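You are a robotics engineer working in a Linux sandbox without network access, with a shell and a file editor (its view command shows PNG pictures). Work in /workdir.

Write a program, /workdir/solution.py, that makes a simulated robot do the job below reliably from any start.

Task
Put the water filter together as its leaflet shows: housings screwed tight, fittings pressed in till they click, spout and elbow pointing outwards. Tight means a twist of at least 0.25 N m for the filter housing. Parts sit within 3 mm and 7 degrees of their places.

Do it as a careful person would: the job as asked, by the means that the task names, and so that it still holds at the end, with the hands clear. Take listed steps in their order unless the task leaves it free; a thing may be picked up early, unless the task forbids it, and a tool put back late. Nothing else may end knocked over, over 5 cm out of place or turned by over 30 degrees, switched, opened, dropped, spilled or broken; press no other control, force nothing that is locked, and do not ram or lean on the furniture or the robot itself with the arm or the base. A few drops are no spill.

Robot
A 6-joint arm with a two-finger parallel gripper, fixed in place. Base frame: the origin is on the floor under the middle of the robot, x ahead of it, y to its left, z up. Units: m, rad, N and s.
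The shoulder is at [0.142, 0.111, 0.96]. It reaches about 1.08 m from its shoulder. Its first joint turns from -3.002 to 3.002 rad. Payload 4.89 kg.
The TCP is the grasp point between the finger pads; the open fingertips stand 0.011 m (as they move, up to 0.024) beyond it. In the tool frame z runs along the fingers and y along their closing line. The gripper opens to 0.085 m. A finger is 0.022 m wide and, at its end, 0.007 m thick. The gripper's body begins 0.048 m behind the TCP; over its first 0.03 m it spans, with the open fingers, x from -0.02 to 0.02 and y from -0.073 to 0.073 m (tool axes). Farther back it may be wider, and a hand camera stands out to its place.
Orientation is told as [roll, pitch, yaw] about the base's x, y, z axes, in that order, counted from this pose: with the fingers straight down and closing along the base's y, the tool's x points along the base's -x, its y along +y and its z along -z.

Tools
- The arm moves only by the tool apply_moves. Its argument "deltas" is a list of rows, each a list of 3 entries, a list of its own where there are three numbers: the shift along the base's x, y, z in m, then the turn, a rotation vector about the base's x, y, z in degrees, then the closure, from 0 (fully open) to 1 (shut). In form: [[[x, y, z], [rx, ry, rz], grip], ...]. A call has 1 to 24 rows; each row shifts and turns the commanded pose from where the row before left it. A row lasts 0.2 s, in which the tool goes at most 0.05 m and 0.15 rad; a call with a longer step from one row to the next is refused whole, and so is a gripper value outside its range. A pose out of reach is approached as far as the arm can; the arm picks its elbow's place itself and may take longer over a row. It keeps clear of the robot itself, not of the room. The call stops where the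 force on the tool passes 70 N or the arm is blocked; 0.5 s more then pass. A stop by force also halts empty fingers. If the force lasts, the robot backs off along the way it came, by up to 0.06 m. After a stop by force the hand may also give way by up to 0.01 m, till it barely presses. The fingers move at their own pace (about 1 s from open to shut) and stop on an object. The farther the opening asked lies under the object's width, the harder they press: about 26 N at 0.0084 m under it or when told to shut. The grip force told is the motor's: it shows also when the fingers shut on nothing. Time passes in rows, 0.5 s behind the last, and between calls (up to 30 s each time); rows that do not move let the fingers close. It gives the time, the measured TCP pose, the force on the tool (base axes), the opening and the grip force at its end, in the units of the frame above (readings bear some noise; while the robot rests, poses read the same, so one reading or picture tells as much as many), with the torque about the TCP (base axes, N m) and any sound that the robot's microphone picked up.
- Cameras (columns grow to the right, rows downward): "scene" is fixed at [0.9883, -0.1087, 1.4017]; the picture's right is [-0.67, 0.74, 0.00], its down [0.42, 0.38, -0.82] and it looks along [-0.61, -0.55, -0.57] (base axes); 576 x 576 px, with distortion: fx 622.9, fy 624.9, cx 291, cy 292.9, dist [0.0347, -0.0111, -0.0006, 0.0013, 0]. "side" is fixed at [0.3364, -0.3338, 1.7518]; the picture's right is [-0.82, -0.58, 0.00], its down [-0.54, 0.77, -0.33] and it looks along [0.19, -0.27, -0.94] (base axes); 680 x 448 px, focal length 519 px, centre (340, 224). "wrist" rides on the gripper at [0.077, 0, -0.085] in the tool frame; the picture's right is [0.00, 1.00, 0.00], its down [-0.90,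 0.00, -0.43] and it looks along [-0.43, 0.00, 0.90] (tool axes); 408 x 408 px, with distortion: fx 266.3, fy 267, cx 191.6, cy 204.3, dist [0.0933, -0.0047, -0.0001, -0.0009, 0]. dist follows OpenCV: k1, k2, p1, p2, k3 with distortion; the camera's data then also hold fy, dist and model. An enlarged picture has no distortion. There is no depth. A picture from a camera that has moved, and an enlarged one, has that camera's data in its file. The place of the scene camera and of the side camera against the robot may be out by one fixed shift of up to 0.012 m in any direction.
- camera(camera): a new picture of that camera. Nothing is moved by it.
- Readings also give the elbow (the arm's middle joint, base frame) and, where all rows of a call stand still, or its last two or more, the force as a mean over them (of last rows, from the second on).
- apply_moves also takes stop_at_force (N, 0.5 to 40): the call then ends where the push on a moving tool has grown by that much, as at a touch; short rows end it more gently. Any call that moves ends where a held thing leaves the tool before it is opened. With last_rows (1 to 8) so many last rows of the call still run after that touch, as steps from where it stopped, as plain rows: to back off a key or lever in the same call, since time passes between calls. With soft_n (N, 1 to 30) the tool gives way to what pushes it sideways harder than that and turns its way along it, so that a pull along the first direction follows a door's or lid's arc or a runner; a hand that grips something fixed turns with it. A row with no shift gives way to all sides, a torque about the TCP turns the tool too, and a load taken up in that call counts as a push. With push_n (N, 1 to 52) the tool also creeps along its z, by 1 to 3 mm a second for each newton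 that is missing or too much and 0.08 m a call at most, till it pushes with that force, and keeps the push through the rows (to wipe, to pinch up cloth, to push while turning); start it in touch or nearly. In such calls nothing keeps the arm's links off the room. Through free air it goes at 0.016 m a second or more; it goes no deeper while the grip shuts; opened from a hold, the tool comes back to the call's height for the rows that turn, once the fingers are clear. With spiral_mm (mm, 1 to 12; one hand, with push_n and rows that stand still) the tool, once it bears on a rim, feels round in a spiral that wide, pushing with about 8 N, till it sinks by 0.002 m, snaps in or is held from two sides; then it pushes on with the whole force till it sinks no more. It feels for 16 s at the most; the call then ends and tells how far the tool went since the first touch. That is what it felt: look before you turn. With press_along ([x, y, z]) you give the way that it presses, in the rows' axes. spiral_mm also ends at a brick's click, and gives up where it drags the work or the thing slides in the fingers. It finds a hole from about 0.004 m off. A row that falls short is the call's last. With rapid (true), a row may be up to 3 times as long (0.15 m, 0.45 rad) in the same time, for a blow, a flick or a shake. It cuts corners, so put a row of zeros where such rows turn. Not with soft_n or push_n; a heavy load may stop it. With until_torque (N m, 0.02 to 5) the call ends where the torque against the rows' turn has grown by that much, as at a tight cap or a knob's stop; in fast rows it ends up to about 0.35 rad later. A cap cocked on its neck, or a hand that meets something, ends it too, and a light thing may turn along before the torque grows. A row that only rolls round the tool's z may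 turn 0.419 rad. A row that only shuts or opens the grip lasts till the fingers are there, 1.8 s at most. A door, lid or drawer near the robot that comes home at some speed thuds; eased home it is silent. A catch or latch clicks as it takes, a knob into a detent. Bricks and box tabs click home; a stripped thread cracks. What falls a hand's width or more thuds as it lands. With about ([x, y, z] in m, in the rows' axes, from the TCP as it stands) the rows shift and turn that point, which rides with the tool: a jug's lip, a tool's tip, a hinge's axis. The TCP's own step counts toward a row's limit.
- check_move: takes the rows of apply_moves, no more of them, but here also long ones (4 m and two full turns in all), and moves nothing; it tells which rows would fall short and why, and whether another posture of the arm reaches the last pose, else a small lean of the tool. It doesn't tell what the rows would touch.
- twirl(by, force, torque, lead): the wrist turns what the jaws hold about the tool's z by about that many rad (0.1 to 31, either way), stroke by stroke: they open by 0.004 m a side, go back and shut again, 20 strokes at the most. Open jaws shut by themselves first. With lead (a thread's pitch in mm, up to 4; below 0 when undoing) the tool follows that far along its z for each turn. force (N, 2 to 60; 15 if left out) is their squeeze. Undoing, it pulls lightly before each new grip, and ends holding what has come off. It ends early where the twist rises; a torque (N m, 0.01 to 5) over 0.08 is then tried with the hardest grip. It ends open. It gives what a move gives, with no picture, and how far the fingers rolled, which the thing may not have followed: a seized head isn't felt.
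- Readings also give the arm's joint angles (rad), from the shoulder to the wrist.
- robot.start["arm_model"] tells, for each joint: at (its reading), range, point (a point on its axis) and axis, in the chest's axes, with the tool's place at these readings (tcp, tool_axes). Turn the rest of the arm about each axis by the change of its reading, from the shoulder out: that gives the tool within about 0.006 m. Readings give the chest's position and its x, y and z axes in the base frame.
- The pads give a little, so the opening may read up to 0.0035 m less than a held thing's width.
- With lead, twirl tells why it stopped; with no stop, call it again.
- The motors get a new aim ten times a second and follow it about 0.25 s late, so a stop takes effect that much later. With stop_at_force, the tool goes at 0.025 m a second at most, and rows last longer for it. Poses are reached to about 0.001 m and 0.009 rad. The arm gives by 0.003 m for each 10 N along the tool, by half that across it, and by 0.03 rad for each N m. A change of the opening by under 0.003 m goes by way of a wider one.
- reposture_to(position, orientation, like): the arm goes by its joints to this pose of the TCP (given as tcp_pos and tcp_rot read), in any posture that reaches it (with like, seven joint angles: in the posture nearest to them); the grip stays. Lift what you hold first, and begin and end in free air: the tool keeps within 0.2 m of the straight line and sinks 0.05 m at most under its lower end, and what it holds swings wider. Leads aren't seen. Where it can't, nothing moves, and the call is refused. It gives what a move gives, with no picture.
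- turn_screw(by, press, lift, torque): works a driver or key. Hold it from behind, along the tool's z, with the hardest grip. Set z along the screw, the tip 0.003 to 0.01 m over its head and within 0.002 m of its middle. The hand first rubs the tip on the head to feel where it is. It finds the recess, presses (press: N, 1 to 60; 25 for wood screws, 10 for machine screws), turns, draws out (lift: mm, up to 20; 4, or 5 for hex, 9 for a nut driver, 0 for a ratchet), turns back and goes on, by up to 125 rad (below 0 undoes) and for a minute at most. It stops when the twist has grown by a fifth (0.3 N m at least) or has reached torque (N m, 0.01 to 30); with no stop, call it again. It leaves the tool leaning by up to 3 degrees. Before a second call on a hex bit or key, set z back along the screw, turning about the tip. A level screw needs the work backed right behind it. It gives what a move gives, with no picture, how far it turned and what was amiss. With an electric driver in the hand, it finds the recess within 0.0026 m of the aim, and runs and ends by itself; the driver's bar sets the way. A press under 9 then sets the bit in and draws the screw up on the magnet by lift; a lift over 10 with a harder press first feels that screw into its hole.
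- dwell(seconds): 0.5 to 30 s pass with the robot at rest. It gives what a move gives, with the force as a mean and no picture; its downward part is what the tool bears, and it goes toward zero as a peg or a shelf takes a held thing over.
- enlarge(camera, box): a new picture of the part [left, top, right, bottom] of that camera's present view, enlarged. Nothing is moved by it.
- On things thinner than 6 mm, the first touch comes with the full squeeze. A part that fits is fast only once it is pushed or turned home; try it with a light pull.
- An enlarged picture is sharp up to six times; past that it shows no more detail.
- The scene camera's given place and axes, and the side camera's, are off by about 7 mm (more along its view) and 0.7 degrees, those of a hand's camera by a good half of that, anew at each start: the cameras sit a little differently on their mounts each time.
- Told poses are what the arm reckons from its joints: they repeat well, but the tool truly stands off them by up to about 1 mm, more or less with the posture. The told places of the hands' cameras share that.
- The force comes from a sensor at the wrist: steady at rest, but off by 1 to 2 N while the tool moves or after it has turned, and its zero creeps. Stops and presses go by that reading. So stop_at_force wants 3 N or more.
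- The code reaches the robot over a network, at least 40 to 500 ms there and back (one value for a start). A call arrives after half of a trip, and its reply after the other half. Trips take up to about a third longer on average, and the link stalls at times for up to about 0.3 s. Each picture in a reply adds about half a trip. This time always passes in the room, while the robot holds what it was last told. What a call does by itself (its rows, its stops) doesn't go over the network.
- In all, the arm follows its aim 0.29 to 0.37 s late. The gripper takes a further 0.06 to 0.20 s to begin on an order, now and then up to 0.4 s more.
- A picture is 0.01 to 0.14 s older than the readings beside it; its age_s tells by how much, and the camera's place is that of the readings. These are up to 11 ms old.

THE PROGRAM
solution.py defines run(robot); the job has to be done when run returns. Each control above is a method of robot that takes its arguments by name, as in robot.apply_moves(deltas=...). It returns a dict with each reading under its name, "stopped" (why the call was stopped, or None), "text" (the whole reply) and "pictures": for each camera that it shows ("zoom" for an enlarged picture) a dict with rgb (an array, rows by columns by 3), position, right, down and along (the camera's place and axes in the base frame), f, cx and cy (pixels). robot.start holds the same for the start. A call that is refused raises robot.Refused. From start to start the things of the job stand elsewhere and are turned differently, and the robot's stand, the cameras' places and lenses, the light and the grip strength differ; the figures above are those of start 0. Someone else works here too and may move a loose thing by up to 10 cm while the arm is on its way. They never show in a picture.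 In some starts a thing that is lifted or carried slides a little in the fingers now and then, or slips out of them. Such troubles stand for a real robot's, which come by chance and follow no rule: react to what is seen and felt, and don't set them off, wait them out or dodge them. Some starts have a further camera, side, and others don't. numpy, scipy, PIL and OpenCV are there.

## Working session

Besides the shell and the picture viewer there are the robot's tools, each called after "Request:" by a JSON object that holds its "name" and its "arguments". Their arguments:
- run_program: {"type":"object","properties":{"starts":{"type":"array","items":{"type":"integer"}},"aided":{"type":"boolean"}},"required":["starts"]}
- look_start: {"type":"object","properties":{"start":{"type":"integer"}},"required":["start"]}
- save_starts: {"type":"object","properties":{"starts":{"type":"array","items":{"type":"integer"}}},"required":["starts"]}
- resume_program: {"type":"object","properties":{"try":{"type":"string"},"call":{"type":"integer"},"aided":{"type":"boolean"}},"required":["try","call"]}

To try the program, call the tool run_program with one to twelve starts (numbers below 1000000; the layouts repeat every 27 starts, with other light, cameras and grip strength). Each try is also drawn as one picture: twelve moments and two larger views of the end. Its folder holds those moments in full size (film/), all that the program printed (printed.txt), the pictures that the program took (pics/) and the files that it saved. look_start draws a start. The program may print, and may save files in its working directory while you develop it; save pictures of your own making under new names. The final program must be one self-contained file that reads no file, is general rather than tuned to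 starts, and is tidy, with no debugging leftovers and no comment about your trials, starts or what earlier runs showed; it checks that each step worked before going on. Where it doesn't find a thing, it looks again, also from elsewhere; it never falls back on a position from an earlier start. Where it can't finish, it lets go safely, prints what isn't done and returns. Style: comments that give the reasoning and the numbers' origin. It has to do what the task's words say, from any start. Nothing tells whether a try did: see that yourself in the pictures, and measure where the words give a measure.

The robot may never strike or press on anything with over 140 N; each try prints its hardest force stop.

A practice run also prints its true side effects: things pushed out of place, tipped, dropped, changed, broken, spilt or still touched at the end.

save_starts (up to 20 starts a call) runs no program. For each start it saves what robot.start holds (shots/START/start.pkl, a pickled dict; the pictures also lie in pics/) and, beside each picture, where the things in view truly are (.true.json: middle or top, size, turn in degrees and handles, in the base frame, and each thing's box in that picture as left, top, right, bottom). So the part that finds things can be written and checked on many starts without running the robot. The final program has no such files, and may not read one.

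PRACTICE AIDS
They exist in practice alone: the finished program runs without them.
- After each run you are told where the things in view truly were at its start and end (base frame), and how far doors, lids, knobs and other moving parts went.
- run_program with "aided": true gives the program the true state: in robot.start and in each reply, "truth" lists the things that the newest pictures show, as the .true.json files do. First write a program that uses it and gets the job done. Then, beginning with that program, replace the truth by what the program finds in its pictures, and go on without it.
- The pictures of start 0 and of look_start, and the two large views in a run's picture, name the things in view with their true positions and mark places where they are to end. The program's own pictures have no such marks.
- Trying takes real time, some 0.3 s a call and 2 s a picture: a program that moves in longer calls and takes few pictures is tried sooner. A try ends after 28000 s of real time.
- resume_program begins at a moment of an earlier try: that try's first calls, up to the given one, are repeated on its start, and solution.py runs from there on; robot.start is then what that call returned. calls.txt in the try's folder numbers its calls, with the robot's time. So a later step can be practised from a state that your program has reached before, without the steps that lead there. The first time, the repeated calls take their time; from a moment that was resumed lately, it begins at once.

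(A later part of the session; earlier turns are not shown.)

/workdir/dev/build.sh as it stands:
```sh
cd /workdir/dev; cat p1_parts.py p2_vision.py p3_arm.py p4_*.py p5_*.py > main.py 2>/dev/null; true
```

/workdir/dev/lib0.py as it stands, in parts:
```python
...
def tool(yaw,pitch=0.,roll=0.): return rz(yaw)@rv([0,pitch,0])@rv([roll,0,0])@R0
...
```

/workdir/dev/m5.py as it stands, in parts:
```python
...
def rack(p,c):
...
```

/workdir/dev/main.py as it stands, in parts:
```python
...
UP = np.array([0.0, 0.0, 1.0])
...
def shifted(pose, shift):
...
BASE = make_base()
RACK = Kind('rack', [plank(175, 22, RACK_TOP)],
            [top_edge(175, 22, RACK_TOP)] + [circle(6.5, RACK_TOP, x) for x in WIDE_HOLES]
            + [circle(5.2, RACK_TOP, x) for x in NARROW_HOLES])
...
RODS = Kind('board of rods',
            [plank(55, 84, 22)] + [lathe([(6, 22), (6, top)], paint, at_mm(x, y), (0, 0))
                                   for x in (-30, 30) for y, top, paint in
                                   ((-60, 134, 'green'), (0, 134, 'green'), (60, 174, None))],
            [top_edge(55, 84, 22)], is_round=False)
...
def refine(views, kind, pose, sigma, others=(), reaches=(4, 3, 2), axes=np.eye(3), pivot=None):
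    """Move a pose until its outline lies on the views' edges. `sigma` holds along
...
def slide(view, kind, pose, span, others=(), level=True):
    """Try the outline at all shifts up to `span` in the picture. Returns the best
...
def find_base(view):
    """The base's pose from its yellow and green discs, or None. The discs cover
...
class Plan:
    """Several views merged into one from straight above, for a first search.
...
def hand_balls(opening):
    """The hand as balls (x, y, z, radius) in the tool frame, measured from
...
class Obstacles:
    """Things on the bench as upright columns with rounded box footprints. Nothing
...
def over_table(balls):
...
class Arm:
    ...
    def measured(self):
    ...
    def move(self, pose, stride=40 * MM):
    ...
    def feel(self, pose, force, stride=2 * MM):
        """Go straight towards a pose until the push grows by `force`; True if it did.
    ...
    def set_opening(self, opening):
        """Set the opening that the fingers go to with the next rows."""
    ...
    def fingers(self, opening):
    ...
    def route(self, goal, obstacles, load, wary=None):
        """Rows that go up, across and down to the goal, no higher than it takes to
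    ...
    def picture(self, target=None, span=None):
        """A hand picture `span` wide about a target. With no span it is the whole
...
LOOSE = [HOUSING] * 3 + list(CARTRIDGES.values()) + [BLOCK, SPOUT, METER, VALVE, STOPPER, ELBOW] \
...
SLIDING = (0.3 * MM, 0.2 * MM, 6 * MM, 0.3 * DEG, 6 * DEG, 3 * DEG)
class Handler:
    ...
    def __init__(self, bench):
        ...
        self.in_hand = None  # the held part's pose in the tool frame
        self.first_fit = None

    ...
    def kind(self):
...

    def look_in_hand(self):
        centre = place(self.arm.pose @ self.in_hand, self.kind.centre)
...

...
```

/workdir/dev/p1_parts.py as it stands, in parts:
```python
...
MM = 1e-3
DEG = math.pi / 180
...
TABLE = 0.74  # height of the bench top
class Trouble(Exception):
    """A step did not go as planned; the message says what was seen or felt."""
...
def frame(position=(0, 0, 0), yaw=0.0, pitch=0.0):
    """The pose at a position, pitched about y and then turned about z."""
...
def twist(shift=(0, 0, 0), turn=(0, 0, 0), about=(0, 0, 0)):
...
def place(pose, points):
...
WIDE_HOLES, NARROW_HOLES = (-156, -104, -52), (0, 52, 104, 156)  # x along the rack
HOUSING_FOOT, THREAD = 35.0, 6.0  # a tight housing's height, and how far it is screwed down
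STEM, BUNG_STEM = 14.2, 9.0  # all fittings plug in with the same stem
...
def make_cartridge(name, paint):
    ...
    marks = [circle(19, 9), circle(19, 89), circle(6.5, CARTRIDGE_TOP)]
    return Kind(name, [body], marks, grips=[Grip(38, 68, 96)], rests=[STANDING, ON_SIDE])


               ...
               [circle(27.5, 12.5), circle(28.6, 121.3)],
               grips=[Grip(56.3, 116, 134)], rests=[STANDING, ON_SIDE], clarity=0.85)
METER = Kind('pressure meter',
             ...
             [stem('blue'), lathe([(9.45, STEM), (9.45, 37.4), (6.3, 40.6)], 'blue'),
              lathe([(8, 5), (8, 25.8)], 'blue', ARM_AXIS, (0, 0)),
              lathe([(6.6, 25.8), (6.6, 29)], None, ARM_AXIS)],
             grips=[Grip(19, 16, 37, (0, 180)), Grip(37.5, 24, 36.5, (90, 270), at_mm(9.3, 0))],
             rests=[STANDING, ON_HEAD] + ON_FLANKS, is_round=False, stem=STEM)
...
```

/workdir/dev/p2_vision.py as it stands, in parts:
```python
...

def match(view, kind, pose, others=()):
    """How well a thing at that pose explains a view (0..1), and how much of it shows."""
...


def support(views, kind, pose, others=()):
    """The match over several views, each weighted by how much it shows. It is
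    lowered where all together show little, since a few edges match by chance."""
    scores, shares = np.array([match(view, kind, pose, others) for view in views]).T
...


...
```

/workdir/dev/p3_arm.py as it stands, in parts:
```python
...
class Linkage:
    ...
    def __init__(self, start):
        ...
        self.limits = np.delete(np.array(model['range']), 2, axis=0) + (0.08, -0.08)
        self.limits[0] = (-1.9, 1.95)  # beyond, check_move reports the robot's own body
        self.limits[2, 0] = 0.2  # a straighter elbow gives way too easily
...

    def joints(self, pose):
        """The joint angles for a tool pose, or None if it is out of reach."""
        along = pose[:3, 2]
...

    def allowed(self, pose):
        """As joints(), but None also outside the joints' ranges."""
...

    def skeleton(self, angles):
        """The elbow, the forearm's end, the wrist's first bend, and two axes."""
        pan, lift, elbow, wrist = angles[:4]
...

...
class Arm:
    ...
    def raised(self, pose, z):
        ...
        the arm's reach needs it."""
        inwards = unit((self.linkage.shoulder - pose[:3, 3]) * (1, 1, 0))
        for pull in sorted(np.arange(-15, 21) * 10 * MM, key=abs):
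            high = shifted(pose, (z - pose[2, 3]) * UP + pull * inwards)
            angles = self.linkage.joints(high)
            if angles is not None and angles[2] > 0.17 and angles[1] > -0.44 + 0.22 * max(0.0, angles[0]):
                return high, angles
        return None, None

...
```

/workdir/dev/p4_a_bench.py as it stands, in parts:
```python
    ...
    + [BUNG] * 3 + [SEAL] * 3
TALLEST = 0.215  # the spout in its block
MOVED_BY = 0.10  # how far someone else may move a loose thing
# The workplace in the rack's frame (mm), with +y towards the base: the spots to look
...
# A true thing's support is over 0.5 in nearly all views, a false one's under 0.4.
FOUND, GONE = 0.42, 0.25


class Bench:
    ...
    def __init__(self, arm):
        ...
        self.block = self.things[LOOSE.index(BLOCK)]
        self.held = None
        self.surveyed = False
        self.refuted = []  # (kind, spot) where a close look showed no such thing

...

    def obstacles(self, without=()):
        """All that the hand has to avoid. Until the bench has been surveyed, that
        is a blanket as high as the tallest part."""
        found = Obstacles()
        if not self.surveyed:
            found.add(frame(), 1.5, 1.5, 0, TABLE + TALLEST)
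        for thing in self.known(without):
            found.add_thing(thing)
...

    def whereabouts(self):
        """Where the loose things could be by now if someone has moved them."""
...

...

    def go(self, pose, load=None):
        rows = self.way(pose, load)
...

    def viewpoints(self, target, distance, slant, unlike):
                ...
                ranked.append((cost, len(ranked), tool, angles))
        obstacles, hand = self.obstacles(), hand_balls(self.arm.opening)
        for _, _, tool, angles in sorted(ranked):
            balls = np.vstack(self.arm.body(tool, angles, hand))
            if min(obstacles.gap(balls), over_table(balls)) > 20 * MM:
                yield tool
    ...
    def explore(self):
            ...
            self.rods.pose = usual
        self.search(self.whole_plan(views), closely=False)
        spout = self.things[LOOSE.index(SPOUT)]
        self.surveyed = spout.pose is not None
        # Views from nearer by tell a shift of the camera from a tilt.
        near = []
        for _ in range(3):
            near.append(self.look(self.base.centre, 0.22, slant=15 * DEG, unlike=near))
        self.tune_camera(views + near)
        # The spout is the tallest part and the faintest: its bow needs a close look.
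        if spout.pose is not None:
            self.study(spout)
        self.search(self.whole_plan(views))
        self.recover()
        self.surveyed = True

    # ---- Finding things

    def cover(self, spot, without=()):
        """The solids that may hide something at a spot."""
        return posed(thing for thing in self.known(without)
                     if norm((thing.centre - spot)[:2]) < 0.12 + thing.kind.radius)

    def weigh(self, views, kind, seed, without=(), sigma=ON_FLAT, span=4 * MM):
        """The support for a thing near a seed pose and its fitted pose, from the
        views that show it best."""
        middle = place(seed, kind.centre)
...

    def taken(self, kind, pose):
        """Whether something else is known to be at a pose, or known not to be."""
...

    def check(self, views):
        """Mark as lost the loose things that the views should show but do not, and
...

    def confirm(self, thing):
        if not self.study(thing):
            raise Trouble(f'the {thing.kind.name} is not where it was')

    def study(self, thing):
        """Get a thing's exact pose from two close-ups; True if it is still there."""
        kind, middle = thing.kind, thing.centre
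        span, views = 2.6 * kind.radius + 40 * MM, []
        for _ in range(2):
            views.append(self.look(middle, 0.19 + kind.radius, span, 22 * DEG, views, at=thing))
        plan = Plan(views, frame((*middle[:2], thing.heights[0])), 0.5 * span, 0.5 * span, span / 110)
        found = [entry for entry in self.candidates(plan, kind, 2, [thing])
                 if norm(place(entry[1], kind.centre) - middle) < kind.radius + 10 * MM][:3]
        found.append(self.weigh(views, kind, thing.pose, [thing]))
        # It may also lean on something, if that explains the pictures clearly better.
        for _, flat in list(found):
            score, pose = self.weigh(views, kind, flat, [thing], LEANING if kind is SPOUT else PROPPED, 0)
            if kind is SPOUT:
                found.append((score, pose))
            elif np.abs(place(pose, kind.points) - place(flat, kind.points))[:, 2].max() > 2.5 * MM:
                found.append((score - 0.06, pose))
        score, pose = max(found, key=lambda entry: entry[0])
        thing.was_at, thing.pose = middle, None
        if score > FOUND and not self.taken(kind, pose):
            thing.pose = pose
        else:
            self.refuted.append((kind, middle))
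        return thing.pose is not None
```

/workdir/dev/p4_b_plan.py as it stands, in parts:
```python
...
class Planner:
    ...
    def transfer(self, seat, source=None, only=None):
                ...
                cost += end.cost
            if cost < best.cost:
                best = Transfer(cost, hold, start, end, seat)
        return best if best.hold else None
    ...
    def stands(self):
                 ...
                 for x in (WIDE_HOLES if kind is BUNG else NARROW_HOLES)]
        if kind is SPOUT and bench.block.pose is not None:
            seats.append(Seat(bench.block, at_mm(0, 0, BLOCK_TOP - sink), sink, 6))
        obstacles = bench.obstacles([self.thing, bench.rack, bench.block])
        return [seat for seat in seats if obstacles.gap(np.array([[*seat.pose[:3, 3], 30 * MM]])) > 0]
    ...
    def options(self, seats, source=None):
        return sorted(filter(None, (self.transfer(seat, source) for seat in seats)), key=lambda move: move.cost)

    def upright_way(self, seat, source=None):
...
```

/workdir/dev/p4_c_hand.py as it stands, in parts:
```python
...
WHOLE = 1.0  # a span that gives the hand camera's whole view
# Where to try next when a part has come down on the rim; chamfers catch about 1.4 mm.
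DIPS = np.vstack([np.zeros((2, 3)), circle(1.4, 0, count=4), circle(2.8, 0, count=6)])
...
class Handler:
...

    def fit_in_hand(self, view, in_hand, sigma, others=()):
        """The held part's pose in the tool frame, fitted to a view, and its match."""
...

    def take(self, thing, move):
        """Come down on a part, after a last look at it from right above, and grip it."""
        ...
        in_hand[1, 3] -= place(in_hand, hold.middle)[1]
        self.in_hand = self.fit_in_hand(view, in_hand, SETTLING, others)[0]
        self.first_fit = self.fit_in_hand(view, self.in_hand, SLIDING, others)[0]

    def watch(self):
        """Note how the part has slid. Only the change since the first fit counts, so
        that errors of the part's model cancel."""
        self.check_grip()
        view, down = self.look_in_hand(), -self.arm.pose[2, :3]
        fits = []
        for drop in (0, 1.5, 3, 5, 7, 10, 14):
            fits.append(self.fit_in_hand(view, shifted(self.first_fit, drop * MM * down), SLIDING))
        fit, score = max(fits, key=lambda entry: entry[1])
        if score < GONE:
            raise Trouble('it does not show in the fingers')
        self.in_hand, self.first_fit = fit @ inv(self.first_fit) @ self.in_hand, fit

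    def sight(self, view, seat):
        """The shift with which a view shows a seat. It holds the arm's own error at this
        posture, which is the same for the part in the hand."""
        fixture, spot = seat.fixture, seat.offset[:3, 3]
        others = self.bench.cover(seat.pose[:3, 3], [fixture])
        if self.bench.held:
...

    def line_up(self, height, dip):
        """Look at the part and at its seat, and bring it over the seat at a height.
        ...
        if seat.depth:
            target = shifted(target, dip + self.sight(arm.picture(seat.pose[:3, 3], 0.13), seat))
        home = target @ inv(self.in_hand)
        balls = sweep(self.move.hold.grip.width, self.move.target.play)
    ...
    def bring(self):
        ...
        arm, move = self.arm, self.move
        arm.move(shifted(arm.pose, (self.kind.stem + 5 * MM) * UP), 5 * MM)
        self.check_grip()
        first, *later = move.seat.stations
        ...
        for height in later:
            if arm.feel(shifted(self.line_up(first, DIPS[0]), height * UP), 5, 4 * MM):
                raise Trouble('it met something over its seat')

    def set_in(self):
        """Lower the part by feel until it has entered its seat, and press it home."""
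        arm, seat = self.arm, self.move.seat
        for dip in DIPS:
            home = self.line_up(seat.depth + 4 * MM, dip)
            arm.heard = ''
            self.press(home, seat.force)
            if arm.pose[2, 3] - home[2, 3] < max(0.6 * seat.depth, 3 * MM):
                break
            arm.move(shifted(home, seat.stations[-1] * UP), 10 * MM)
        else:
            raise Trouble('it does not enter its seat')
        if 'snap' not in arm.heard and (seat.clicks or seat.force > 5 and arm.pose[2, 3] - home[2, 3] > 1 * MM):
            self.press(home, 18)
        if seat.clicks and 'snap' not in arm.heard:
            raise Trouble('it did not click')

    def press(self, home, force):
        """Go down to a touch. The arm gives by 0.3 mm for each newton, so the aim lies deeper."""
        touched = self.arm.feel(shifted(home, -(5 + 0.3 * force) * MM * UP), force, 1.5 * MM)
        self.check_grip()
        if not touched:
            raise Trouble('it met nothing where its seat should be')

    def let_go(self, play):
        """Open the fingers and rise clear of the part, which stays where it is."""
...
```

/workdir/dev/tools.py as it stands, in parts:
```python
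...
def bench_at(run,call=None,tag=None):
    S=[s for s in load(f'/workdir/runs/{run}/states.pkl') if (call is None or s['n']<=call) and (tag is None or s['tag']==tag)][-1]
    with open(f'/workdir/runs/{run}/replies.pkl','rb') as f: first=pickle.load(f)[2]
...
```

```bash
cd /workdir/dev; n=$(grep -n "MOUNT spout" ../runs/014_start1/log.txt | cut -d: -f1); tail -n +$n ../runs/014_start1/log.txt | head -70 | cut -c1-170 | sed 's/filter //; s/  */ /g'; echo; n=$(grep -n "MOUNT spout" ../runs/014_start6/log.txt | cut -d: -f1); tail -n +$n ../runs/014_start6/log.txt | head -30 | cut -c1-170 | sed 's/filter //; s/  */ /g'
```

```text
 443 1153 MOUNT spout True real 1032
 447 1165 study inlet elbow True best 0.69 moved[0.1 0.5 0.0]err[1.3 -0.7 0.5] tilt 90/90
 447 1165 take inlet elbow cost 1.8 10,0,90,4 lean 0,0 play 0.006 -> ('rack', '[202.6 251.3 9.4]')
 456 1190 hover [0.7 0.2] open 37.1/40.0 settle [-0.0 -0.5 0.0] [-0.1 0.1 -0.2] scores 0.41 0.41 err[2.0 -1.1 0.5] tilt 90/90
 460 1202 watch best 0.62 slid [0.1 0.0 -0.1] [0.0 -0.2 0.2] open 37.1 err[-2.0 -0.1 0.5] tilt 90/90
 462 1208 press 4.0 left [0.5 0.5 -0.3] F [-0.4 0.2 0.5] []
 468 1220 study inlet elbow True best 0.85 moved[0.5 0.5 0.0]err[-1.2 0.8 0.2] tilt 90/90
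 468 1220 take inlet elbow cost 2.7 1,270,75,-4 lean 15,75 play 0.006 -> ('rack', '[0.0 0.0 6.8]')
 476 1237 hover [-1.1 -0.5] open 35.5/37.5 settle [-0.0 -0.1 -0.0] [-0.1 -0.1 1.1] scores 0.67 0.71 err[-2.1 -0.3 0.2] tilt 90/90
 480 1249 watch best 0.62 slid [-0.0 -0.4 -0.8] [-0.2 -0.2 2.4] open 35.5 err[-1.6 -1.9 1.0] tilt 0/2
 481 1249 sight [0.6 -1.2]
 483 1256 press 6 left [0.4 1.0 1.9] F [-0.3 -0.4 0.8] []
 484 1258 press 18 left [0.4 1.1 1.9] F [0.6 0.1 1.4] []
 491 1274 study inlet elbow True best 0.81 moved[-0.2 0.4 -0.0]err[-1.9 -0.9 2.1] tilt 0/0
 491 1274 take inlet elbow cost 1.3 1,270,-15,0 lean 15,15 play 0.006 -> ('base', '[-110.0 -40.0 29.0]')
 500 1295 hover [0.9 -1.7] open 35.5/37.5 settle [-0.5 -1.4 0.0] [-0.0 0.1 -1.2] scores 0.70 0.42 err[-0.6 -3.8 2.1] tilt 0/0
 503 1304 watch best 0.35 slid [0.0 -0.2 -0.2] [-0.3 0.3 1.2] open 35.5 err[-2.4 1.0 1.4] tilt 0/0
 504 1304 sight [0.5 0.2]
 506 1310 press 10 left [-0.7 0.4 15.0] F [-0.6 0.7 0.3] []
 508 1312 watch best 0.32 slid [-0.9 0.1 -0.1] [-0.3 5.8 -0.2] open 35.5 err[-2.8 0.9 1.1] tilt 6/0
 509 1312 sight [0.3 0.2]
 511 1318 press 10 left [-0.0 -0.0 15.9] F [-0.4 -0.2 0.5] []
 513 1319 watch best 0.31 slid [0.2 0.0 -0.0] [-0.1 -0.2 -1.0] open 35.5 err[-2.9 1.6 0.5] tilt 0/6
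 514 1319 sight [0.4 0.4]
 516 1326 press 10 left [0.3 0.6 15.9] F [-0.6 0.2 0.5] []
 518 1327 watch best 0.31 slid [0.1 0.0 -0.1] [-0.1 0.1 -0.3] open 35.5 err[-2.9 1.7 0.7] tilt 0/6
 519 1327 sight [0.4 0.3]
 521 1333 press 10 left [-0.1 0.4 15.9] F [-1.1 -0.4 0.7] []
 523 1335 watch best 0.31 slid [0.1 0.0 -0.1] [-0.1 0.1 -0.1] open 35.5 err[-3.4 1.7 0.5] tilt 0/6
 524 1335 sight [0.6 0.4]
 526 1341 press 10 left [0.1 1.3 15.8] F [0.0 -0.2 0.8] []
 528 1342 watch best 0.33 slid [0.1 0.0 -0.1] [-0.1 0.2 -0.2] open 35.5 err[-3.2 1.5 1.1] tilt 0/6
 529 1342 sight [0.4 0.3]
 531 1349 press 10 left [-0.7 0.5 15.5] F [-0.2 0.8 1.3] []
 533 1350 watch best 0.34 slid [0.2 0.1 -0.1] [-0.1 0.1 -0.2] open 35.5 err[-3.3 1.1 0.6] tilt 1/6
 534 1350 sight [0.5 0.3]
 536 1356 press 10 left [-0.3 0.6 15.7] F [-0.6 0.2 0.5] []
 538 1358 watch best 0.36 slid [0.1 0.0 -0.1] [-0.1 0.2 -0.3] open 35.5 err[-2.5 1.2 0.6] tilt 0/6
 539 1358 sight [0.6 0.2]
 541 1364 press 10 left [-0.3 1.3 15.7] F [-0.5 -0.4 1.2] []
 543 1366 watch best 0.37 slid [0.1 -0.0 -0.1] [-0.0 0.1 0.1] open 35.5 err[-2.7 0.8 -0.0] tilt 1/6
 544 1366 sight [0.4 0.2]
 546 1372 press 10 left [-0.6 0.2 15.2] F [-1.1 -0.1 0.9] []
 548 1374 watch best 0.35 slid [0.1 -0.0 -0.1] [0.0 0.1 -0.0] open 35.5 err[-2.4 1.2 1.0] tilt 0/6
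 549 1374 sight [0.5 0.3]
 551 1380 press 10 left [-1.3 0.6 12.7] F [-1.6 -0.8 1.8] []
 553 1382 watch best 0.37 slid [0.1 0.0 -0.1] [0.0 0.1 0.1] open 35.5 err[-2.4 0.8 -0.0] tilt 0/7
 554 1382 sight [0.4 0.2]
 556 1388 press 10 left [-1.1 2.1 13.8] F [-1.9 1.8 1.4] []
 558 1390 watch best 0.38 slid [0.1 -0.0 -0.1] [0.0 0.2 0.3] open 35.5 err[-2.0 1.1 0.4] tilt 0/7
 559 1390 sight [0.5 0.4]
 561 1396 press 10 left [-0.2 0.9 15.6] F [-0.7 -0.3 0.8] []
 562 1398 TROUBLE in set_in it does not enter its seat
 571 1425 study inlet elbow True best 0.86 moved[-0.3 0.5 0.0]err[-0.4 -1.8 0.7] tilt 7/0
 571 1425 take inlet elbow cost 1.2 1,270,-15,-7 lean 8,15 play 0.006 -> ('base', '[-110.0 -40.0 29.0]')
 580 1446 hover [0.1 -0.1] open 35.5/37.5 settle [-0.9 -0.9 -0.0] [-0.0 0.2 -0.3] scores 0.75 0.64 err[-0.2 -2.7 -0.3] tilt 7/0
 583 1454 watch best 0.37 slid [-0.2 -0.0 -0.1] [-0.1 2.4 -0.2] open 35.5 err[-1.6 1.3 0.2] tilt 2/7
 584 1454 sight [0.4 0.4]
 586 1460 press 10 left [-0.4 0.3 13.9] F [-0.3 0.3 0.8] []
 588 1462 watch best 0.36 slid [0.2 -0.0 -0.1] [-0.1 0.1 0.1] open 35.5 err[-2.0 1.0 -0.7] tilt 0/9
 589 1462 sight [0.4 0.1]
 591 1468 press 10 left [-0.6 0.7 14.0] F [0.4 -0.5 0.1] []
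 593 1470 watch best 0.40 slid [0.1 -0.0 -0.1] [0.0 0.2 0.2] open 35.5 err[-1.8 1.8 -0.0] tilt 0/9
 594 1470 sight [0.4 0.4]
 596 1476 press 10 left [-0.6 1.2 14.4] F [-0.4 0.4 0.8] []
 598 1478 watch best 0.37 slid [0.1 -0.0 -0.1] [0.0 0.2 0.2] open 35.5 err[-1.6 1.4 -0.2] tilt 1/9
 599 1478 sight [0.6 0.5]
 601 1484 press 10 left [-0.5 0.4 13.9] F [-1.0 -0.1 0.6] []
 603 1486 watch best 0.38 slid [0.2 -0.0 -0.1] [0.0 0.1 0.2] open 35.5 err[-1.9 1.2 -0.3] tilt 0/10
 604 1486 sight [0.2 0.4]

 445 1162 MOUNT spout True real 1039
 449 1172 study inlet elbow True best 0.84 moved[0.1 0.5 0.0]err[1.6 -0.5 0.4] tilt 90/90
 449 1172 take inlet elbow cost 2.5 1,90,-60,0 lean 30,60 play 0.006 -> ('rack', '[104.0 0.0 6.8]')
 457 1191 hover [-0.2 -0.3] open 35.5/37.5 settle [0.5 -0.8 0.0] [-0.0 -0.0 0.2] scores 0.71 0.59 err[2.0 -0.6 0.5] tilt 90/90
 460 1202 TROUBLE in bring out of reach
 469 1227 study inlet elbow True best 0.77 moved[0.9 0.7 -1.5]err[1.7 -0.1 -0.5] tilt 91/90
 469 1227 take inlet elbow cost 2.8 1,270,75,-4 lean 16,75 play 0.006 -> ('rack', '[0.0 0.0 6.8]')
 477 1244 hover [-0.3 0.1] open 35.5/37.5 settle [0.6 -0.7 -0.0] [-0.4 0.1 -0.4] scores 0.78 0.65 err[2.0 -0.7 -0.5] tilt 91/90
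 481 1256 watch best 0.73 slid [-0.2 -0.1 -0.6] [0.1 0.0 -0.0] open 35.5 err[-1.0 0.8 -0.3] tilt 0/1
 482 1256 sight [-1.2 -0.7]
 484 1263 press 6 left [-0.6 -1.0 0.4] F [0.1 -0.2 0.6] []
 491 1279 study inlet elbow True best 0.88 moved[1.5 1.3 0.0]err[-0.6 1.6 0.6] tilt 0/0
 491 1279 take inlet elbow cost 1.4 1,270,-15,0 lean 15,15 play 0.006 -> ('base', '[-110.0 -40.0 29.0]')
 500 1301 hover [-0.3 -0.4] open 35.5/37.5 settle [-0.6 1.2 -0.0] [-0.1 -0.1 -0.2] scores 0.87 0.61 err[-0.5 2.4 -0.4] tilt 0/0
 503 1309 watch best 0.53 slid [-0.1 0.3 -0.2] [3.4 0.3 -0.1] open 35.5 err[2.0 1.5 0.2] tilt 3/0
 504 1309 sight [1.1 -0.5]
 506 1317 press 10 left [-0.7 -0.3 0.0] F [-0.3 0.0 1.1] ['snap']
 510 1324 sight [0.8 -0.5]
 510 1324 inspect ok best 0.85 err[0.9 1.3 -0.7] tilt 0/0
 510 1324 MOUNT inlet elbow True real 1148
```

```bash
cd /workdir/dev; cp -r /workdir/dev /workdir/dev_bak1; cat > ed.py <<'E'
def sub(fn,a,b,n=1):
    s=open(fn).read(); assert s.count(a)==n,(fn,s.count(a),a[:70]); open(fn,'w').write(s.replace(a,b))
def between(fn,a,z,b):
    s=open(fn).read(); assert s.count(a)==1,(fn,s.count(a),a[:70]); i=s.index(a); j=s.index(z,i+len(a)) if z else len(s); open(fn,'w').write(s[:i]+b+s[j:])
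E
python - <<'E'
from ed import *
f='p3_arm.py'
between(f,"        self.limits[0] = (-1.9","\n    def joints",'''        # check_move reports the robot's own body beyond these, and the hand meeting the
        # forearm. A straighter elbow gives way too easily, and the wrist is singular at 0.
        self.limits[[0, 2, 4]] = (-1.8, 1.9), (0.2, 2.45), (0.35, 2.5)
''')
between(f,"    def allowed(self, pose):","\n    def skeleton",'''    def margin(self, angles):
        """How far the angles lie inside their limits. The upper arm also meets the body
        when it leans back, the sooner the more it is turned left."""
        if angles is None:
            return -math.inf
        return min((angles - self.limits[:, 0]).min(), (self.limits[:, 1] - angles).min(),
                   angles[1] + 0.42 - 0.22 * max(0.0, angles[0]))

    def allowed(self, pose):
        """As joints(), but None also outside the limits."""
        angles = self.joints(pose)
        return angles if self.margin(angles) >= 0 else None
''')
sub(f,'''        inwards = unit((self.linkage.shoulder - pose[:3, 3]) * (1, 1, 0))
''','''        linkage = self.linkage
        inwards = unit((linkage.shoulder - pose[:3, 3]) * (1, 1, 0))
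        least = np.clip(linkage.margin(linkage.joints(pose)), -1, 0) - 0.02
''')
sub(f,'''            angles = self.linkage.joints(high)
            if angles is not None and angles[2] > 0.17 and angles[1] > -0.44 + 0.22 * max(0.0, angles[0]):
''','''            angles = linkage.joints(high)
            if linkage.margin(angles) > least:
''')
f='p1_parts.py'
sub(f,'''    return Kind(name, [body], marks, grips=[Grip(38, 68, 96)], rests=[STANDING, ON_SIDE])''',
'''    return Kind(name, [body], marks, grips=[Grip(38, 68, 96), Grip(38, 35, 63), Grip(38, 4, 32)],
                rests=[STANDING, ON_SIDE])''')
sub(f,'''               grips=[Grip(56.3, 116, 134)], rests=[STANDING, ON_SIDE], clarity=0.85)''',
'''               grips=[Grip(56.3, 116, 134), Grip(55.6, 64, 92), Grip(55.6, 26, 54)],
               rests=[STANDING, ON_SIDE], clarity=0.85)''')
sub(f,'''              lathe([(8, 5), (8, 25.8)], 'blue', ARM_AXIS, (0, 0)),
              lathe([(6.6, 25.8), (6.6, 29)], None, ARM_AXIS)],
             grips=[Grip(19, 16, 37, (0, 180)), Grip(37.5, 24, 36.5, (90, 270), at_mm(9.3, 0))],''',
'''              lathe([(8, 5), (8, 26)], 'blue', ARM_AXIS, (0, 0))],
             [place(ARM_AXIS, circle(6.6, 29))],
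             grips=[Grip(19, 16, 37, (0, 180)), Grip(35.5, 24, 36.5, (90, 270), at_mm(8.3, 0))],''')
f='p2_vision.py'
between(f,"def match(view, kind, pose, others=()):","\n\ndef support",'''def edge_match(view, kind, pose, others=()):
    """How well a thing's outline lies on a view's edges (0..1), and how much of it shows."""
    points, normals, share = outline(view, kind, pose, others)
    if len(points) < 10:
        return 0.0, 0.0
    offset, weight = view.edges(view.project(points), normals, 2.5)
    slack = 1.0 + 0.3 * MM * view.scale(points.mean(axis=0))
    return np.mean(weight * np.exp(-(offset / slack) ** 2)) / kind.clarity, share


def match(view, kind, pose, others=()):
    """As edge_match, but the paint has to agree as well."""
    edges, share = edge_match(view, kind, pose, others)
    return edges * min(1.0, 0.15 + 1.2 * paint_match(view, kind, pose, others)), share
''')
E
sh build.sh; grep -h "twirl" ../runs/01[34]_start*/log.txt | cut -c10-120; grep -h "hover" ../runs/014_start6/log.txt | sed 's/.*open//' | cut -c1-12 | tr '\n' ' '; python - <<'E'
import sys; sys.path.insert(0,'/workdir/dev')
from rec import load
L=load('/workdir/runs/014_start6/replies.pkl')
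print(sorted({t['name'] for _,_,r in L for t in (r.get('truth') or [])}))
for n,k,r in L:
    if n=='twirl': print({a:b for a,b in r.items() if a not in('truth','pictures')}); break
print([t for t in L[-2][2].get('truth') or L[-3][2].get('truth') or [] if t['name'] in('spout','filter base','inlet elbow')])
E
```

```text
   twirl 12.444 7 the twist at the wrist rose to the torque asked for z -3.8 
   twirl 12.601 7 the twist at the wrist rose to the torque asked for z -5.2 
   twirl 12.723 7 the twist at the wrist rose to the torque asked for z -4.9 
   twirl 12.549 7 the twist at the wrist rose to the torque asked for z -4.9 
   twirl 12.444 7 the twist at the wrist rose to the torque asked for z -4.8 
   twirl 12.619 7 the twist at the wrist rose to the torque asked for z -6.3 
   twirl 12.619 7 the twist at the wrist rose to the torque asked for z -4.4 
   twirl 12.776 7 the twist at the wrist rose to the torque asked for z -6.2 
   twirl 12.444 7 the twist at the wrist rose to the torque asked for z -4.5 
   twirl 12.723 7 the twist at the wrist rose to the torque asked for z -5.1 
   twirl 12.793 7 the twist at the wrist rose to the torque asked for z -5.5 
 54.7/54.5 s  54.7/54.5 s  54.1/54.5 s  38.1/38.0 s  37.6/38.0 s  37.1/38.0 s  22.1/21.8 s  21.6/21.8 s  22.1/21.8 s  56.0/56.3 s  56.0/56.3 s  56.0/56.3 s  32.3/33.0 s  17.9/18.4 s  26.4/27.0 s  12.0/12.0 s  35.5/37.5 s  35.5/37.5 s  35.5/37.5 s ['carbon cartridge', 'cartridge bung', 'filter base', 'filter housing', 'flush stopper', 'housing seal', 'inlet elbow', 'mineral cartridge', 'pressure meter', 'sediment cartridge']
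{'stopped': 'the twist at the wrist rose to the torque asked for', 'text': 'time: 689.6\ntcp_pos: [0.5752, -0.6277, 0.9107]\ntcp_rot: [0.0, -0.021, -1.32]\nft_force: [-0.4, 0.3, -0.1]\nmean force: [-0.46, 0.33, -0.23]\nft_torque: [-0.02, -0.01, 0.01]\nopening: 0.0701\nfinger_force: 0.2\njoint angles: [-1.047, 0.838, 0.0, 0.976, 1.834, 1.578, 0.272]\nelbow: [0.2239, -0.2701, 1.2452]\nchest position: [0.0, -0.0, 0.96]\nchest axes: [[1.0, 0.0, 0.0], [0.0, 1.0, 0.0], [0.0, 0.0, 1.0]]\nfingers rolled: 12.444\nstrokes: 7\nstopped: the twist at the wrist rose to the torque asked for', 'time': 689.6, 'tcp_pos': [0.5752, -0.6277, 0.9107], 'tcp_rot': [0.0, -0.021, -1.32], 'ft_force': [-0.4, 0.3, -0.1], 'mean force': [-0.46, 0.33, -0.23], 'ft_torque': [-0.02, -0.01, 0.01], 'opening': 0.0701, 'finger_force': 0.2, 'joint angles': [-1.047, 0.838, 0.0, 0.976, 1.834, 1.578, 0.272], 'elbow': [0.2239, -0.2701, 1.2452], 'chest position': [0.0, -0.0, 0.96], 'chest axes': [[1.0, 0.0, 0.0], [0.0, 1.0, 0.0], [0.0, 0.0, 1.0]], 'fingers rolled': 12.444, 'strokes': 7}
[{'name': 'filter base', 'centre': [0.487, -0.602, 0.771], 'size': [0.27, 0.136, 0.062], 'yaw': -180.0, 'tilt': 0, 'foot_top_z': [0.74, 0.802]}, {'name': 'inlet elbow', 'centre': [0.605, -0.561, 0.79], 'size': [0.036, 0.019, 0.041], 'yaw': -178.0, 'tilt': 0, 'foot_top_z': [0.769, 0.81]}]
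```

```bash
cd /workdir/dev; cat > t_watch.py <<'E'
from tools import *
kinds=[BASE,RACK,RODS]+LOOSE
def fit(view,kind,tool,in_hand,sigma,middle):
    level=unit(np.cross(tool[:3,1],UP)); axes=np.column_stack([level,tool[:3,1],np.cross(level,tool[:3,1])])
    pose=refine([view],kind,tool@in_hand,sigma,(),(8,5,3,2),axes,middle)
    return inv(tool)@pose,edge_match(view,kind,pose)[0]
for run in sys.argv[1:]:
    SS=load(f'/workdir/runs/{run}/states.pkl'); out={}; ref=None; sights=[]
    for i,S in enumerate(SS):
        if S['tag']!='picture': continue
        if S['caller']=='take': ref=None
        if S['caller']=='look_in_hand':
            v=view_at(run,S['n']); k=kinds[S['held']]; T=S['pose']
            if ref is None: ref='next'; continue
            if isinstance(ref,str): ref=S['first_fit']; new=True
            else: new=False
            still=edge_match(v,k,T@ref)[0]
            f,sc=max((fit(v,k,T,shifted(ref,-d*MM*T[2,:3]),SLIDING,S['middle']) for d in (0,1.5,3,5,7,10,14)),key=lambda e:e[1])
            foot=norm((T@f-T@ref)[:2,3])*1e3
            fake=edge_match(v,k,T@shifted(ref,2*MM*T[2,:3]))[0]
            if new or sc-still>.05: out.setdefault(k.name.split()[-1],[]).append('%.2f+%.2f(%.1f)/%.2f'%(still,sc-still,foot,fake))
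    print(run); [print('  ',k,' '.join(v[:8])) for k,v in out.items()]
E
OMP_NUM_THREADS=1 python t_watch.py 014_start0 014_start1 014_start2 014_start6
```

```text
014_start0
   seal 0.85+0.00(0.1)/0.31 0.85+0.01(0.1)/0.31 0.86+0.02(0.2)/0.33
   cartridge 0.72+0.04(0.2)/0.56 0.71+0.02(0.1)/0.51 0.72+0.02(0.1)/0.59
   bung 0.88+0.00(0.1)/0.25 0.81+0.00(0.0)/0.27 0.65+0.06(0.2)/0.32 0.75+0.06(0.9)/0.34
   housing 0.89+0.01(0.1)/0.62 0.86+0.01(0.2)/0.55
014_start1
   seal 0.85+0.01(0.1)/0.33 0.85+0.02(0.2)/0.31 0.84+0.01(0.2)/0.29
   cartridge 0.78+0.01(0.1)/0.61 0.79+0.03(0.1)/0.53 0.75+0.02(0.1)/0.61
   bung 0.86+0.02(0.1)/0.26 0.88+0.02(0.2)/0.25 0.88+-0.00(0.1)/0.23
   housing 0.86+0.03(0.3)/0.59 0.86+0.02(0.1)/0.57 0.87+0.01(0.2)/0.59
   meter 0.90+0.02(0.4)/0.24
   stopper 0.74+0.01(0.4)/0.41
   valve 0.78+-0.00(0.1)/0.42
   spout 0.69+0.10(2.0)/0.62
   elbow 0.69+0.01(0.1)/0.23 0.62+0.11(0.7)/0.32 0.66+0.00(2.9)/0.23 0.75+0.01(1.0)/0.26
014_start2
   seal 0.83+0.00(0.1)/0.30 0.83+0.00(0.2)/0.30 0.83+0.01(0.1)/0.34
   cartridge 0.74+0.01(0.0)/0.47 0.69+0.02(0.1)/0.58 0.74+0.04(0.2)/0.51
   bung 0.70+0.11(0.2)/0.20 0.67+0.15(0.1)/0.18 0.85+0.03(0.3)/0.28
   housing 0.76+0.01(0.4)/0.58 0.74+0.05(0.5)/0.47 0.77+0.01(0.2)/0.46
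   meter 0.86+0.02(0.3)/0.26
   stopper 0.61+0.07(0.6)/0.41
   valve 0.71+0.06(0.3)/0.28
   spout 0.54+0.01(2.5)/0.44
014_start6
   seal 0.88+0.00(0.1)/0.36 0.89+0.00(0.1)/0.36 0.88+0.00(0.1)/0.35
   cartridge 0.82+0.02(0.1)/0.58 0.82+0.01(0.1)/0.50 0.81+0.03(0.1)/0.55
   bung 0.83+0.04(0.1)/0.25 0.82+0.02(0.2)/0.25 0.78+0.01(0.5)/0.26
   housing 0.87+0.01(0.1)/0.60 0.85+0.02(0.2)/0.59 0.85+0.02(0.2)/0.54
   meter 0.88+0.04(0.5)/0.28
   stopper 0.72+0.01(0.2)/0.34
   valve 0.74+0.03(0.2)/0.37
   spout 0.82+0.04(0.7)/0.79
   elbow 0.79+0.13(0.4)/0.35 0.72+0.11(1.5)/0.24
```

```bash
cd /workdir/dev; python - <<'E'
from ed import *
f='p4_a_bench.py'
sub(f,"TALLEST = 0.215  # the spout in its block\n","")
sub(f,'''        self.held = None
        self.surveyed = False
''','''        self.held = None
''')
between(f,"    def obstacles(self, without=()):","        for thing in self.known(without):",'''    def obstacles(self, without=()):
        """All that is known to be in the hand's way."""
        found = Obstacles()
''')
between(f,"    def whereabouts(self):","    def go(self",'''    def whereabouts(self, moved_by=0.0):
        """Where the loose things could be if someone has moved them that far. A lost
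        thing could be anywhere, even on a fixture, so it counts as a blanket."""
        found = Obstacles()
        for thing in self.loose():
            if thing.kind is not SPOUT:
                found.add(frame(thing.centre), 0, 0, moved_by + 30 * MM, thing.heights[1])
        for thing in self.lost():
            found.add(frame(), 1.5, 1.5, 0, TABLE + BLOCK_TOP * MM + thing.kind.height)
        return found

    def way(self, pose, load=None):
        """Rows to a pose, if possible above all that may have been moved, or None."""
        load = hand_balls(self.arm.opening) if load is None else load
        obstacles = self.obstacles()
        for wary in (self.whereabouts(MOVED_BY), self.whereabouts(), None):
            rows = self.arm.route(pose, obstacles, load, wary)
            if rows:
                return rows
        return None

''')
sub(f,'''        obstacles, hand = self.obstacles(), hand_balls(self.arm.opening)
''','''        obstacles, blanket, hand = self.obstacles(), self.whereabouts(), hand_balls(self.arm.opening)
''')
sub(f,"min(obstacles.gap(balls), over_table(balls)) > 20 * MM","min(obstacles.gap(balls), blanket.gap(balls), over_table(balls)) > 20 * MM")
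between(f,"        self.search(self.whole_plan(views), closely=False)","    # ---- Finding things",'''        self.search(self.whole_plan(views), closely=False)
        # Views from nearer by tell a shift of the camera from a tilt.
        near = []
        for _ in range(3):
            near.append(self.look(self.base.centre, 0.22, slant=15 * DEG, unlike=near))
        self.tune_camera(views + near)
        self.search(self.whole_plan(views))
        self.recover()

    def follow_base(self):
        """Find the base anew, since it is free to slide, and take the mounted parts along."""
        base, views = self.base, []
        for _ in range(2):
            views.append(self.look(base.centre, 0.27, 0.33, 12 * DEG, views, base))
        score, pose = self.weigh(views, BASE, base.pose, [base], span=20 * MM)
        if score < FOUND:
            views.append(self.look(base.centre, 0.40))
            seed = find_base(views[-1])
            score, pose = self.weigh(views, BASE, base.pose if seed is None else seed, [base], span=20 * MM)
        if score > FOUND:
            motion = pose @ inv(base.pose)
            for thing in [base] + [thing for thing in self.things if thing.mounted]:
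                thing.pose = motion @ thing.pose

''')
between(f,"    def taken(self, kind, pose):","    def check(self",'''    def taken(self, kind, pose, without=()):
        """Whether something else is known to be at a pose."""
        middle = place(pose, kind.centre)
        x, y, _ = place(inv(self.rack.pose), middle) / MM
        if any(x0 < x < x1 and y0 < y < y1 for (x0, x1), (y0, y1), _ in FURNITURE):
            return True
        for thing in self.known([self.base, self.rack, self.rods, *without]):
            nested = len({kind, thing.kind}) == 2 and {kind, thing.kind} & {SEAL, BLOCK, SPOUT}
            if not nested and norm(thing.centre - middle) < 0.45 * (kind.radius + thing.kind.radius):
                return True
        return False

    def search(self, plan, closely=True):
        """Give the lost things the best places that a plan shows for them. `closely`
        takes in doubtful places too, and has every place stand up to a close look.
        The spout always gets one: it is the tallest part and the faintest."""
        for kind in dict.fromkeys(thing.kind for thing in self.lost()):
            wanted = [thing for thing in self.lost() if thing.kind is kind]
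            for score, pose in self.candidates(plan, kind, 3 + LOOSE.count(kind)):
                middle = place(pose, kind.centre)
                refuted = any(other is kind and norm(spot - middle) < 12 * MM for other, spot in self.refuted)
                if wanted and score > (GONE if closely and not refuted else FOUND) and not self.taken(kind, pose):
                    wanted[-1].pose = self.study(Thing(kind, pose)) if closely or kind is SPOUT else pose
                    if wanted[-1].pose is None:
                        self.refuted.append((kind, middle))
                    else:
                        wanted.pop()

''')
between(f,"    def confirm(self, thing):",None,'''    def confirm(self, thing):
        thing.was_at, thing.pose = thing.centre, self.study(thing)
        if thing.pose is None:
            raise Trouble(f'the {thing.kind.name} is not where it was')

    def guesses(self, views, thing):
        """(support, pose) from trying each rest at each turn, about where a thing seems to be."""
        kind, others, found = thing.kind, self.cover(thing.centre, [thing]), []
        for rest in kind.rests:
            yaws = [0] if kind.is_round and abs(rest[2, 2]) > 0.99 else range(0, 360, 20)
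            tries = [slide(view, kind, pose, 12 * MM, others) for yaw in yaws for view in views
                     for pose in self.lodgings(kind, frame(thing.centre, yaw * DEG) @ rest)]
            tries.sort(key=lambda entry: -entry[0])
            found += [self.weigh(views, kind, pose, [thing]) for _, pose in tries[:4]]
        return found

    def study(self, thing):
        """A thing's exact pose from two close-ups, or None if they do not show it there."""
        kind, middle = thing.kind, thing.centre
        span, views = 2.6 * kind.radius + 40 * MM, []
        for _ in range(2):
            views.append(self.look(middle, 0.19 + kind.radius, span, 22 * DEG, views, at=thing))
        plan = Plan(views, frame((*middle[:2], thing.heights[0])), 0.5 * span, 0.5 * span, span / 110)
        found = [entry for entry in self.candidates(plan, kind, 2, [thing])
                 if norm(place(entry[1], kind.centre) - middle) < kind.radius + 10 * MM][:3]
        found.append(self.weigh(views, kind, thing.pose, [thing]))
        if kind is SPOUT and tilt(thing.pose) < 10 * DEG:
            # In a loose hole the weight of its bow tips it, by up to 8 degrees.
            upright = frame(thing.pose[:3, 3], heading(thing.pose[:3, 0]))
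            found += [self.weigh(views, kind, upright @ twist(turn=(0, lean * DEG, 0), about=kind.stem * UP),
                                 [thing], LEANING, 0) for lean in (2.5, 5, 7.5)]
        elif max(score for score, _ in found) < CLEAR:
            found += self.guesses(views, thing)
        found.sort(key=lambda entry: -entry[0])
        # It may also lean on something, if that explains the pictures clearly better.
        for _, flat in found[:4]:
            score, pose = self.weigh(views, kind, flat, [thing], LEANING if kind is SPOUT else PROPPED, 0)
            if kind is SPOUT:
                found.append((score, pose))
            elif np.abs(place(pose, kind.points) - place(flat, kind.points))[:, 2].max() > 2.5 * MM:
                found.append((score - 0.06, pose))
        score, pose = max(found, key=lambda entry: entry[0])
        return pose if score > FOUND and not self.taken(kind, pose, [thing]) else None
''')
sub(f,'''FOUND, GONE = 0.42, 0.25
''','''# A close-up of a part in its true rest mostly gives 0.7 and more.
CLEAR, FOUND, GONE = 0.65, 0.42, 0.25
''')

f='p4_b_plan.py'
between(f,"        if kind is SPOUT and bench.block.pose is not None:","        obstacles = bench.obstacles([self.thing, bench.rack",'''        if kind is SPOUT and bench.block.pose is not None:
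            seats.append(Seat(bench.block, at_mm(0, 0, BLOCK_TOP - sink), sink, 6))
''')
sub(f,'''            if cost < best.cost:
                best = Transfer''','''            if cost < best.cost:
                best = Transfer''')
sub(f,'''        return sorted(filter(None, (self.transfer(seat, source) for seat in seats)), key=lambda move: move.cost)
''','''        """The Transfers to these seats, best first. The spout's own block holds it best."""
        return sorted(filter(None, (self.transfer(seat, source) for seat in seats)),
                      key=lambda move: (move.seat.fixture.kind is not BLOCK, move.cost))
''')

f='p4_c_hand.py'
between(f,"# Where to try next when","TIGHT =",'''# Where to try next when a part has come down on the rim, as (level, closing line) in mm.
# Chamfers catch about 1.4 mm. The fingers centre a part on their closing line, while
# across it lies the camera's line of sight, along which a fit is weakest.
DIPS = ((0, 0), (1.6, 0), (-1.6, 0), (3.2, 0), (-3.2, 0), (0.8, 1.6), (-0.8, -1.6),
        (-1.6, 1.6), (1.6, -1.6), (4.8, 0), (-4.8, 0))
''')
between(f,"    def fit_in_hand(self","    def take(self",'''    def pad_axes(self):
        """The level direction between the pads, their closing line, and up between them."""
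        closing = self.arm.pose[:3, 1]
        level = unit(np.cross(closing, UP))
        return np.column_stack([level, closing, np.cross(level, closing)])

    def fit_in_hand(self, view, in_hand, sigma, others=()):
        """The held part's pose in the tool frame, fitted to a view."""
        tool = self.arm.pose
        return inv(tool) @ refine([view], self.kind, tool @ in_hand, sigma, others, (8, 5, 3, 2),
                                  self.pad_axes(), self.move.hold.middle)

''')
sub(f,"SETTLING, others)[0]","SETTLING, others)")
sub(f,"SLIDING, others)[0]","SLIDING, others)")
between(f,"    def watch(self):","    def sight(self",'''    def watch(self):
        """Note how the part has slid: down as the hand is turned now, or as it was when
        it took the part. Only the change since the first fit counts, so that errors of
        the part's model cancel. A slide of 2 mm costs 0.15 or more of the match, and a
        change of light seldom 0.06. Paint is left out, since it fails in the hand's shadow."""
        def score(in_hand):
            return edge_match(view, self.kind, self.arm.pose @ in_hand)[0] + 0.06 * (in_hand is self.first_fit)

        self.check_grip()
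        view, now, then = self.look_in_hand(), -self.arm.pose[2, :3], -self.taken_at[2, :3]
        downs = [now] if now @ then > 0.95 else [now, unit(now + then), then]
        fit = max([self.first_fit] + [self.fit_in_hand(view, shifted(self.first_fit, drop * MM * down), SLIDING)
                                      for down in downs for drop in (0, 1.5, 3, 5, 7, 10, 14)], key=score)
        if score(fit) < GONE:
            raise Trouble('it does not show in the fingers')
        self.in_hand, self.first_fit = fit @ inv(self.first_fit) @ self.in_hand, fit

''')
sub(f,"    def line_up(self, height, dip):","    def line_up(self, height, dip=(0, 0)):")
sub(f,'''            target = shifted(target, dip + self.sight(arm.picture(seat.pose[:3, 3], 0.13), seat))
''','''            shift = self.sight(arm.picture(seat.pose[:3, 3], 0.13), seat)
            target = shifted(target, shift + self.pad_axes()[:, :2] @ dip * MM * (1, 1, 0))
''')
sub(f,"self.line_up(first, DIPS[0])","self.line_up(first)")
sub(f,'''        arm.move(shifted(arm.pose, (self.kind.stem + 5 * MM) * UP), 5 * MM)
''','''        out = move.source.pose[:3, 2] if tilt(move.source.pose) < 0.2 else UP
        arm.move(shifted(arm.pose, (self.kind.stem + 5 * MM) * out), 5 * MM)
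''')
between(f,"    def set_in(self):","    def press(self",'''    def set_in(self):
        """Lower the part by feel until it is home in its seat. A harder push is kept for
        a plug that is more than half in, since on a rim it would flip out of the fingers."""
        arm, seat = self.arm, self.move.seat
        for dip in DIPS:
            home = self.line_up(seat.depth + 4 * MM, dip)
            arm.heard = ''
            left = self.press(home, seat.force)
            if left < max(0.5 * seat.depth, 3 * MM):
                if 'snap' not in arm.heard and (seat.clicks or seat.force > 6 and left > 1 * MM):
                    self.press(home, 18)
                if 'snap' in arm.heard or not seat.clicks:
                    return
            elif 'snap' in arm.heard:
                return
            arm.move(shifted(home, seat.stations[-1] * UP), 5 * MM)
        raise Trouble('it does not go into its seat')

''')
sub(f,'''        """Go down to a touch. The arm gives by 0.3 mm for each newton, so the aim lies deeper."""
''','''        """Go down to a touch, and return how far from home that is. The arm gives by
        0.3 mm for each newton, so the aim lies deeper."""
''')
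sub(f,'''            raise Trouble('it met nothing where its seat should be')
''','''            raise Trouble('it met nothing where its seat should be')
        return self.arm.pose[2, 3] - home[2, 3]
''')
between(f,"    def let_go(self, play):",None,'''    def let_go(self, end):
        """Open the fingers and rise clear of the part, which rests at that End now."""
        arm, thing, hold = self.arm, self.bench.held, self.move.hold
        self.bench.held, thing.pose = None, end.pose
        arm.fingers(max(arm.opening, hold.grip.width + 2 * end.play))
        arm.move(shifted(arm.pose, headroom(thing.kind, arm.pose @ self.in_hand, hold) * UP), 10 * MM)

    def give_back(self):
        """After trouble: put a held part back where it was taken, or note that it is gone."""
        arm, bench, thing = self.arm, self.bench, self.bench.held
        if thing is None:
            return
        if self.has_part():
            back = self.move.source.pose @ inv(self.in_hand)
            bench.go(shifted(back, (self.kind.stem + 20 * MM) * UP), self.load())
            arm.feel(shifted(back, -3 * MM * UP), 5)
        empty, dropped_at = not self.has_part(), place(arm.pose @ self.in_hand, thing.kind.centre)
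        self.let_go(self.move.source)
        if empty:
            thing.was_at, thing.pose = dropped_at, None

    def twirl(self, by, torque):
        """Turn the held housing on its thread. Returns how far, and whether the twist stopped it."""
        arm = self.arm
        stopped = arm.take(arm.robot.twirl(by=by, force=25, torque=torque, lead=math.copysign(PITCH, by)))
        arm.pose = arm.measured()
        arm.set_opening(arm.opening)
        return abs(arm.reply.get('fingers rolled', 0)), 'torque asked for' in str(stopped)

    def screw(self):
        """Screw the held housing down. One that binds long before the end of its thread
        is cocked; it is undone again, so that it can be lifted off for a new try."""
        full = 2 * math.pi * THREAD / PITCH
        rolled, tight = self.twirl(1.8 * full, TIGHT)
        if not tight or rolled < 0.7 * full:
            self.twirl(-min(rolled, full) - 2, 2 * TIGHT)
            self.let_go(self.move.target)
            raise Trouble(f'it did not get tight as it should, after {rolled:.1f} rad')
        self.let_go(self.move.target._replace(pose=shifted(self.move.target.pose, -THREAD * MM * UP)))
''')
sub('p1_parts.py',"HOUSING_FOOT, THREAD = 35.0, 6.0  # a tight housing's height, and how far it is screwed down","HOUSING_FOOT, THREAD, PITCH = 35.0, 6.0, 3.0  # a tight housing's height, and its thread")
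E
```

```text
(no output)
```

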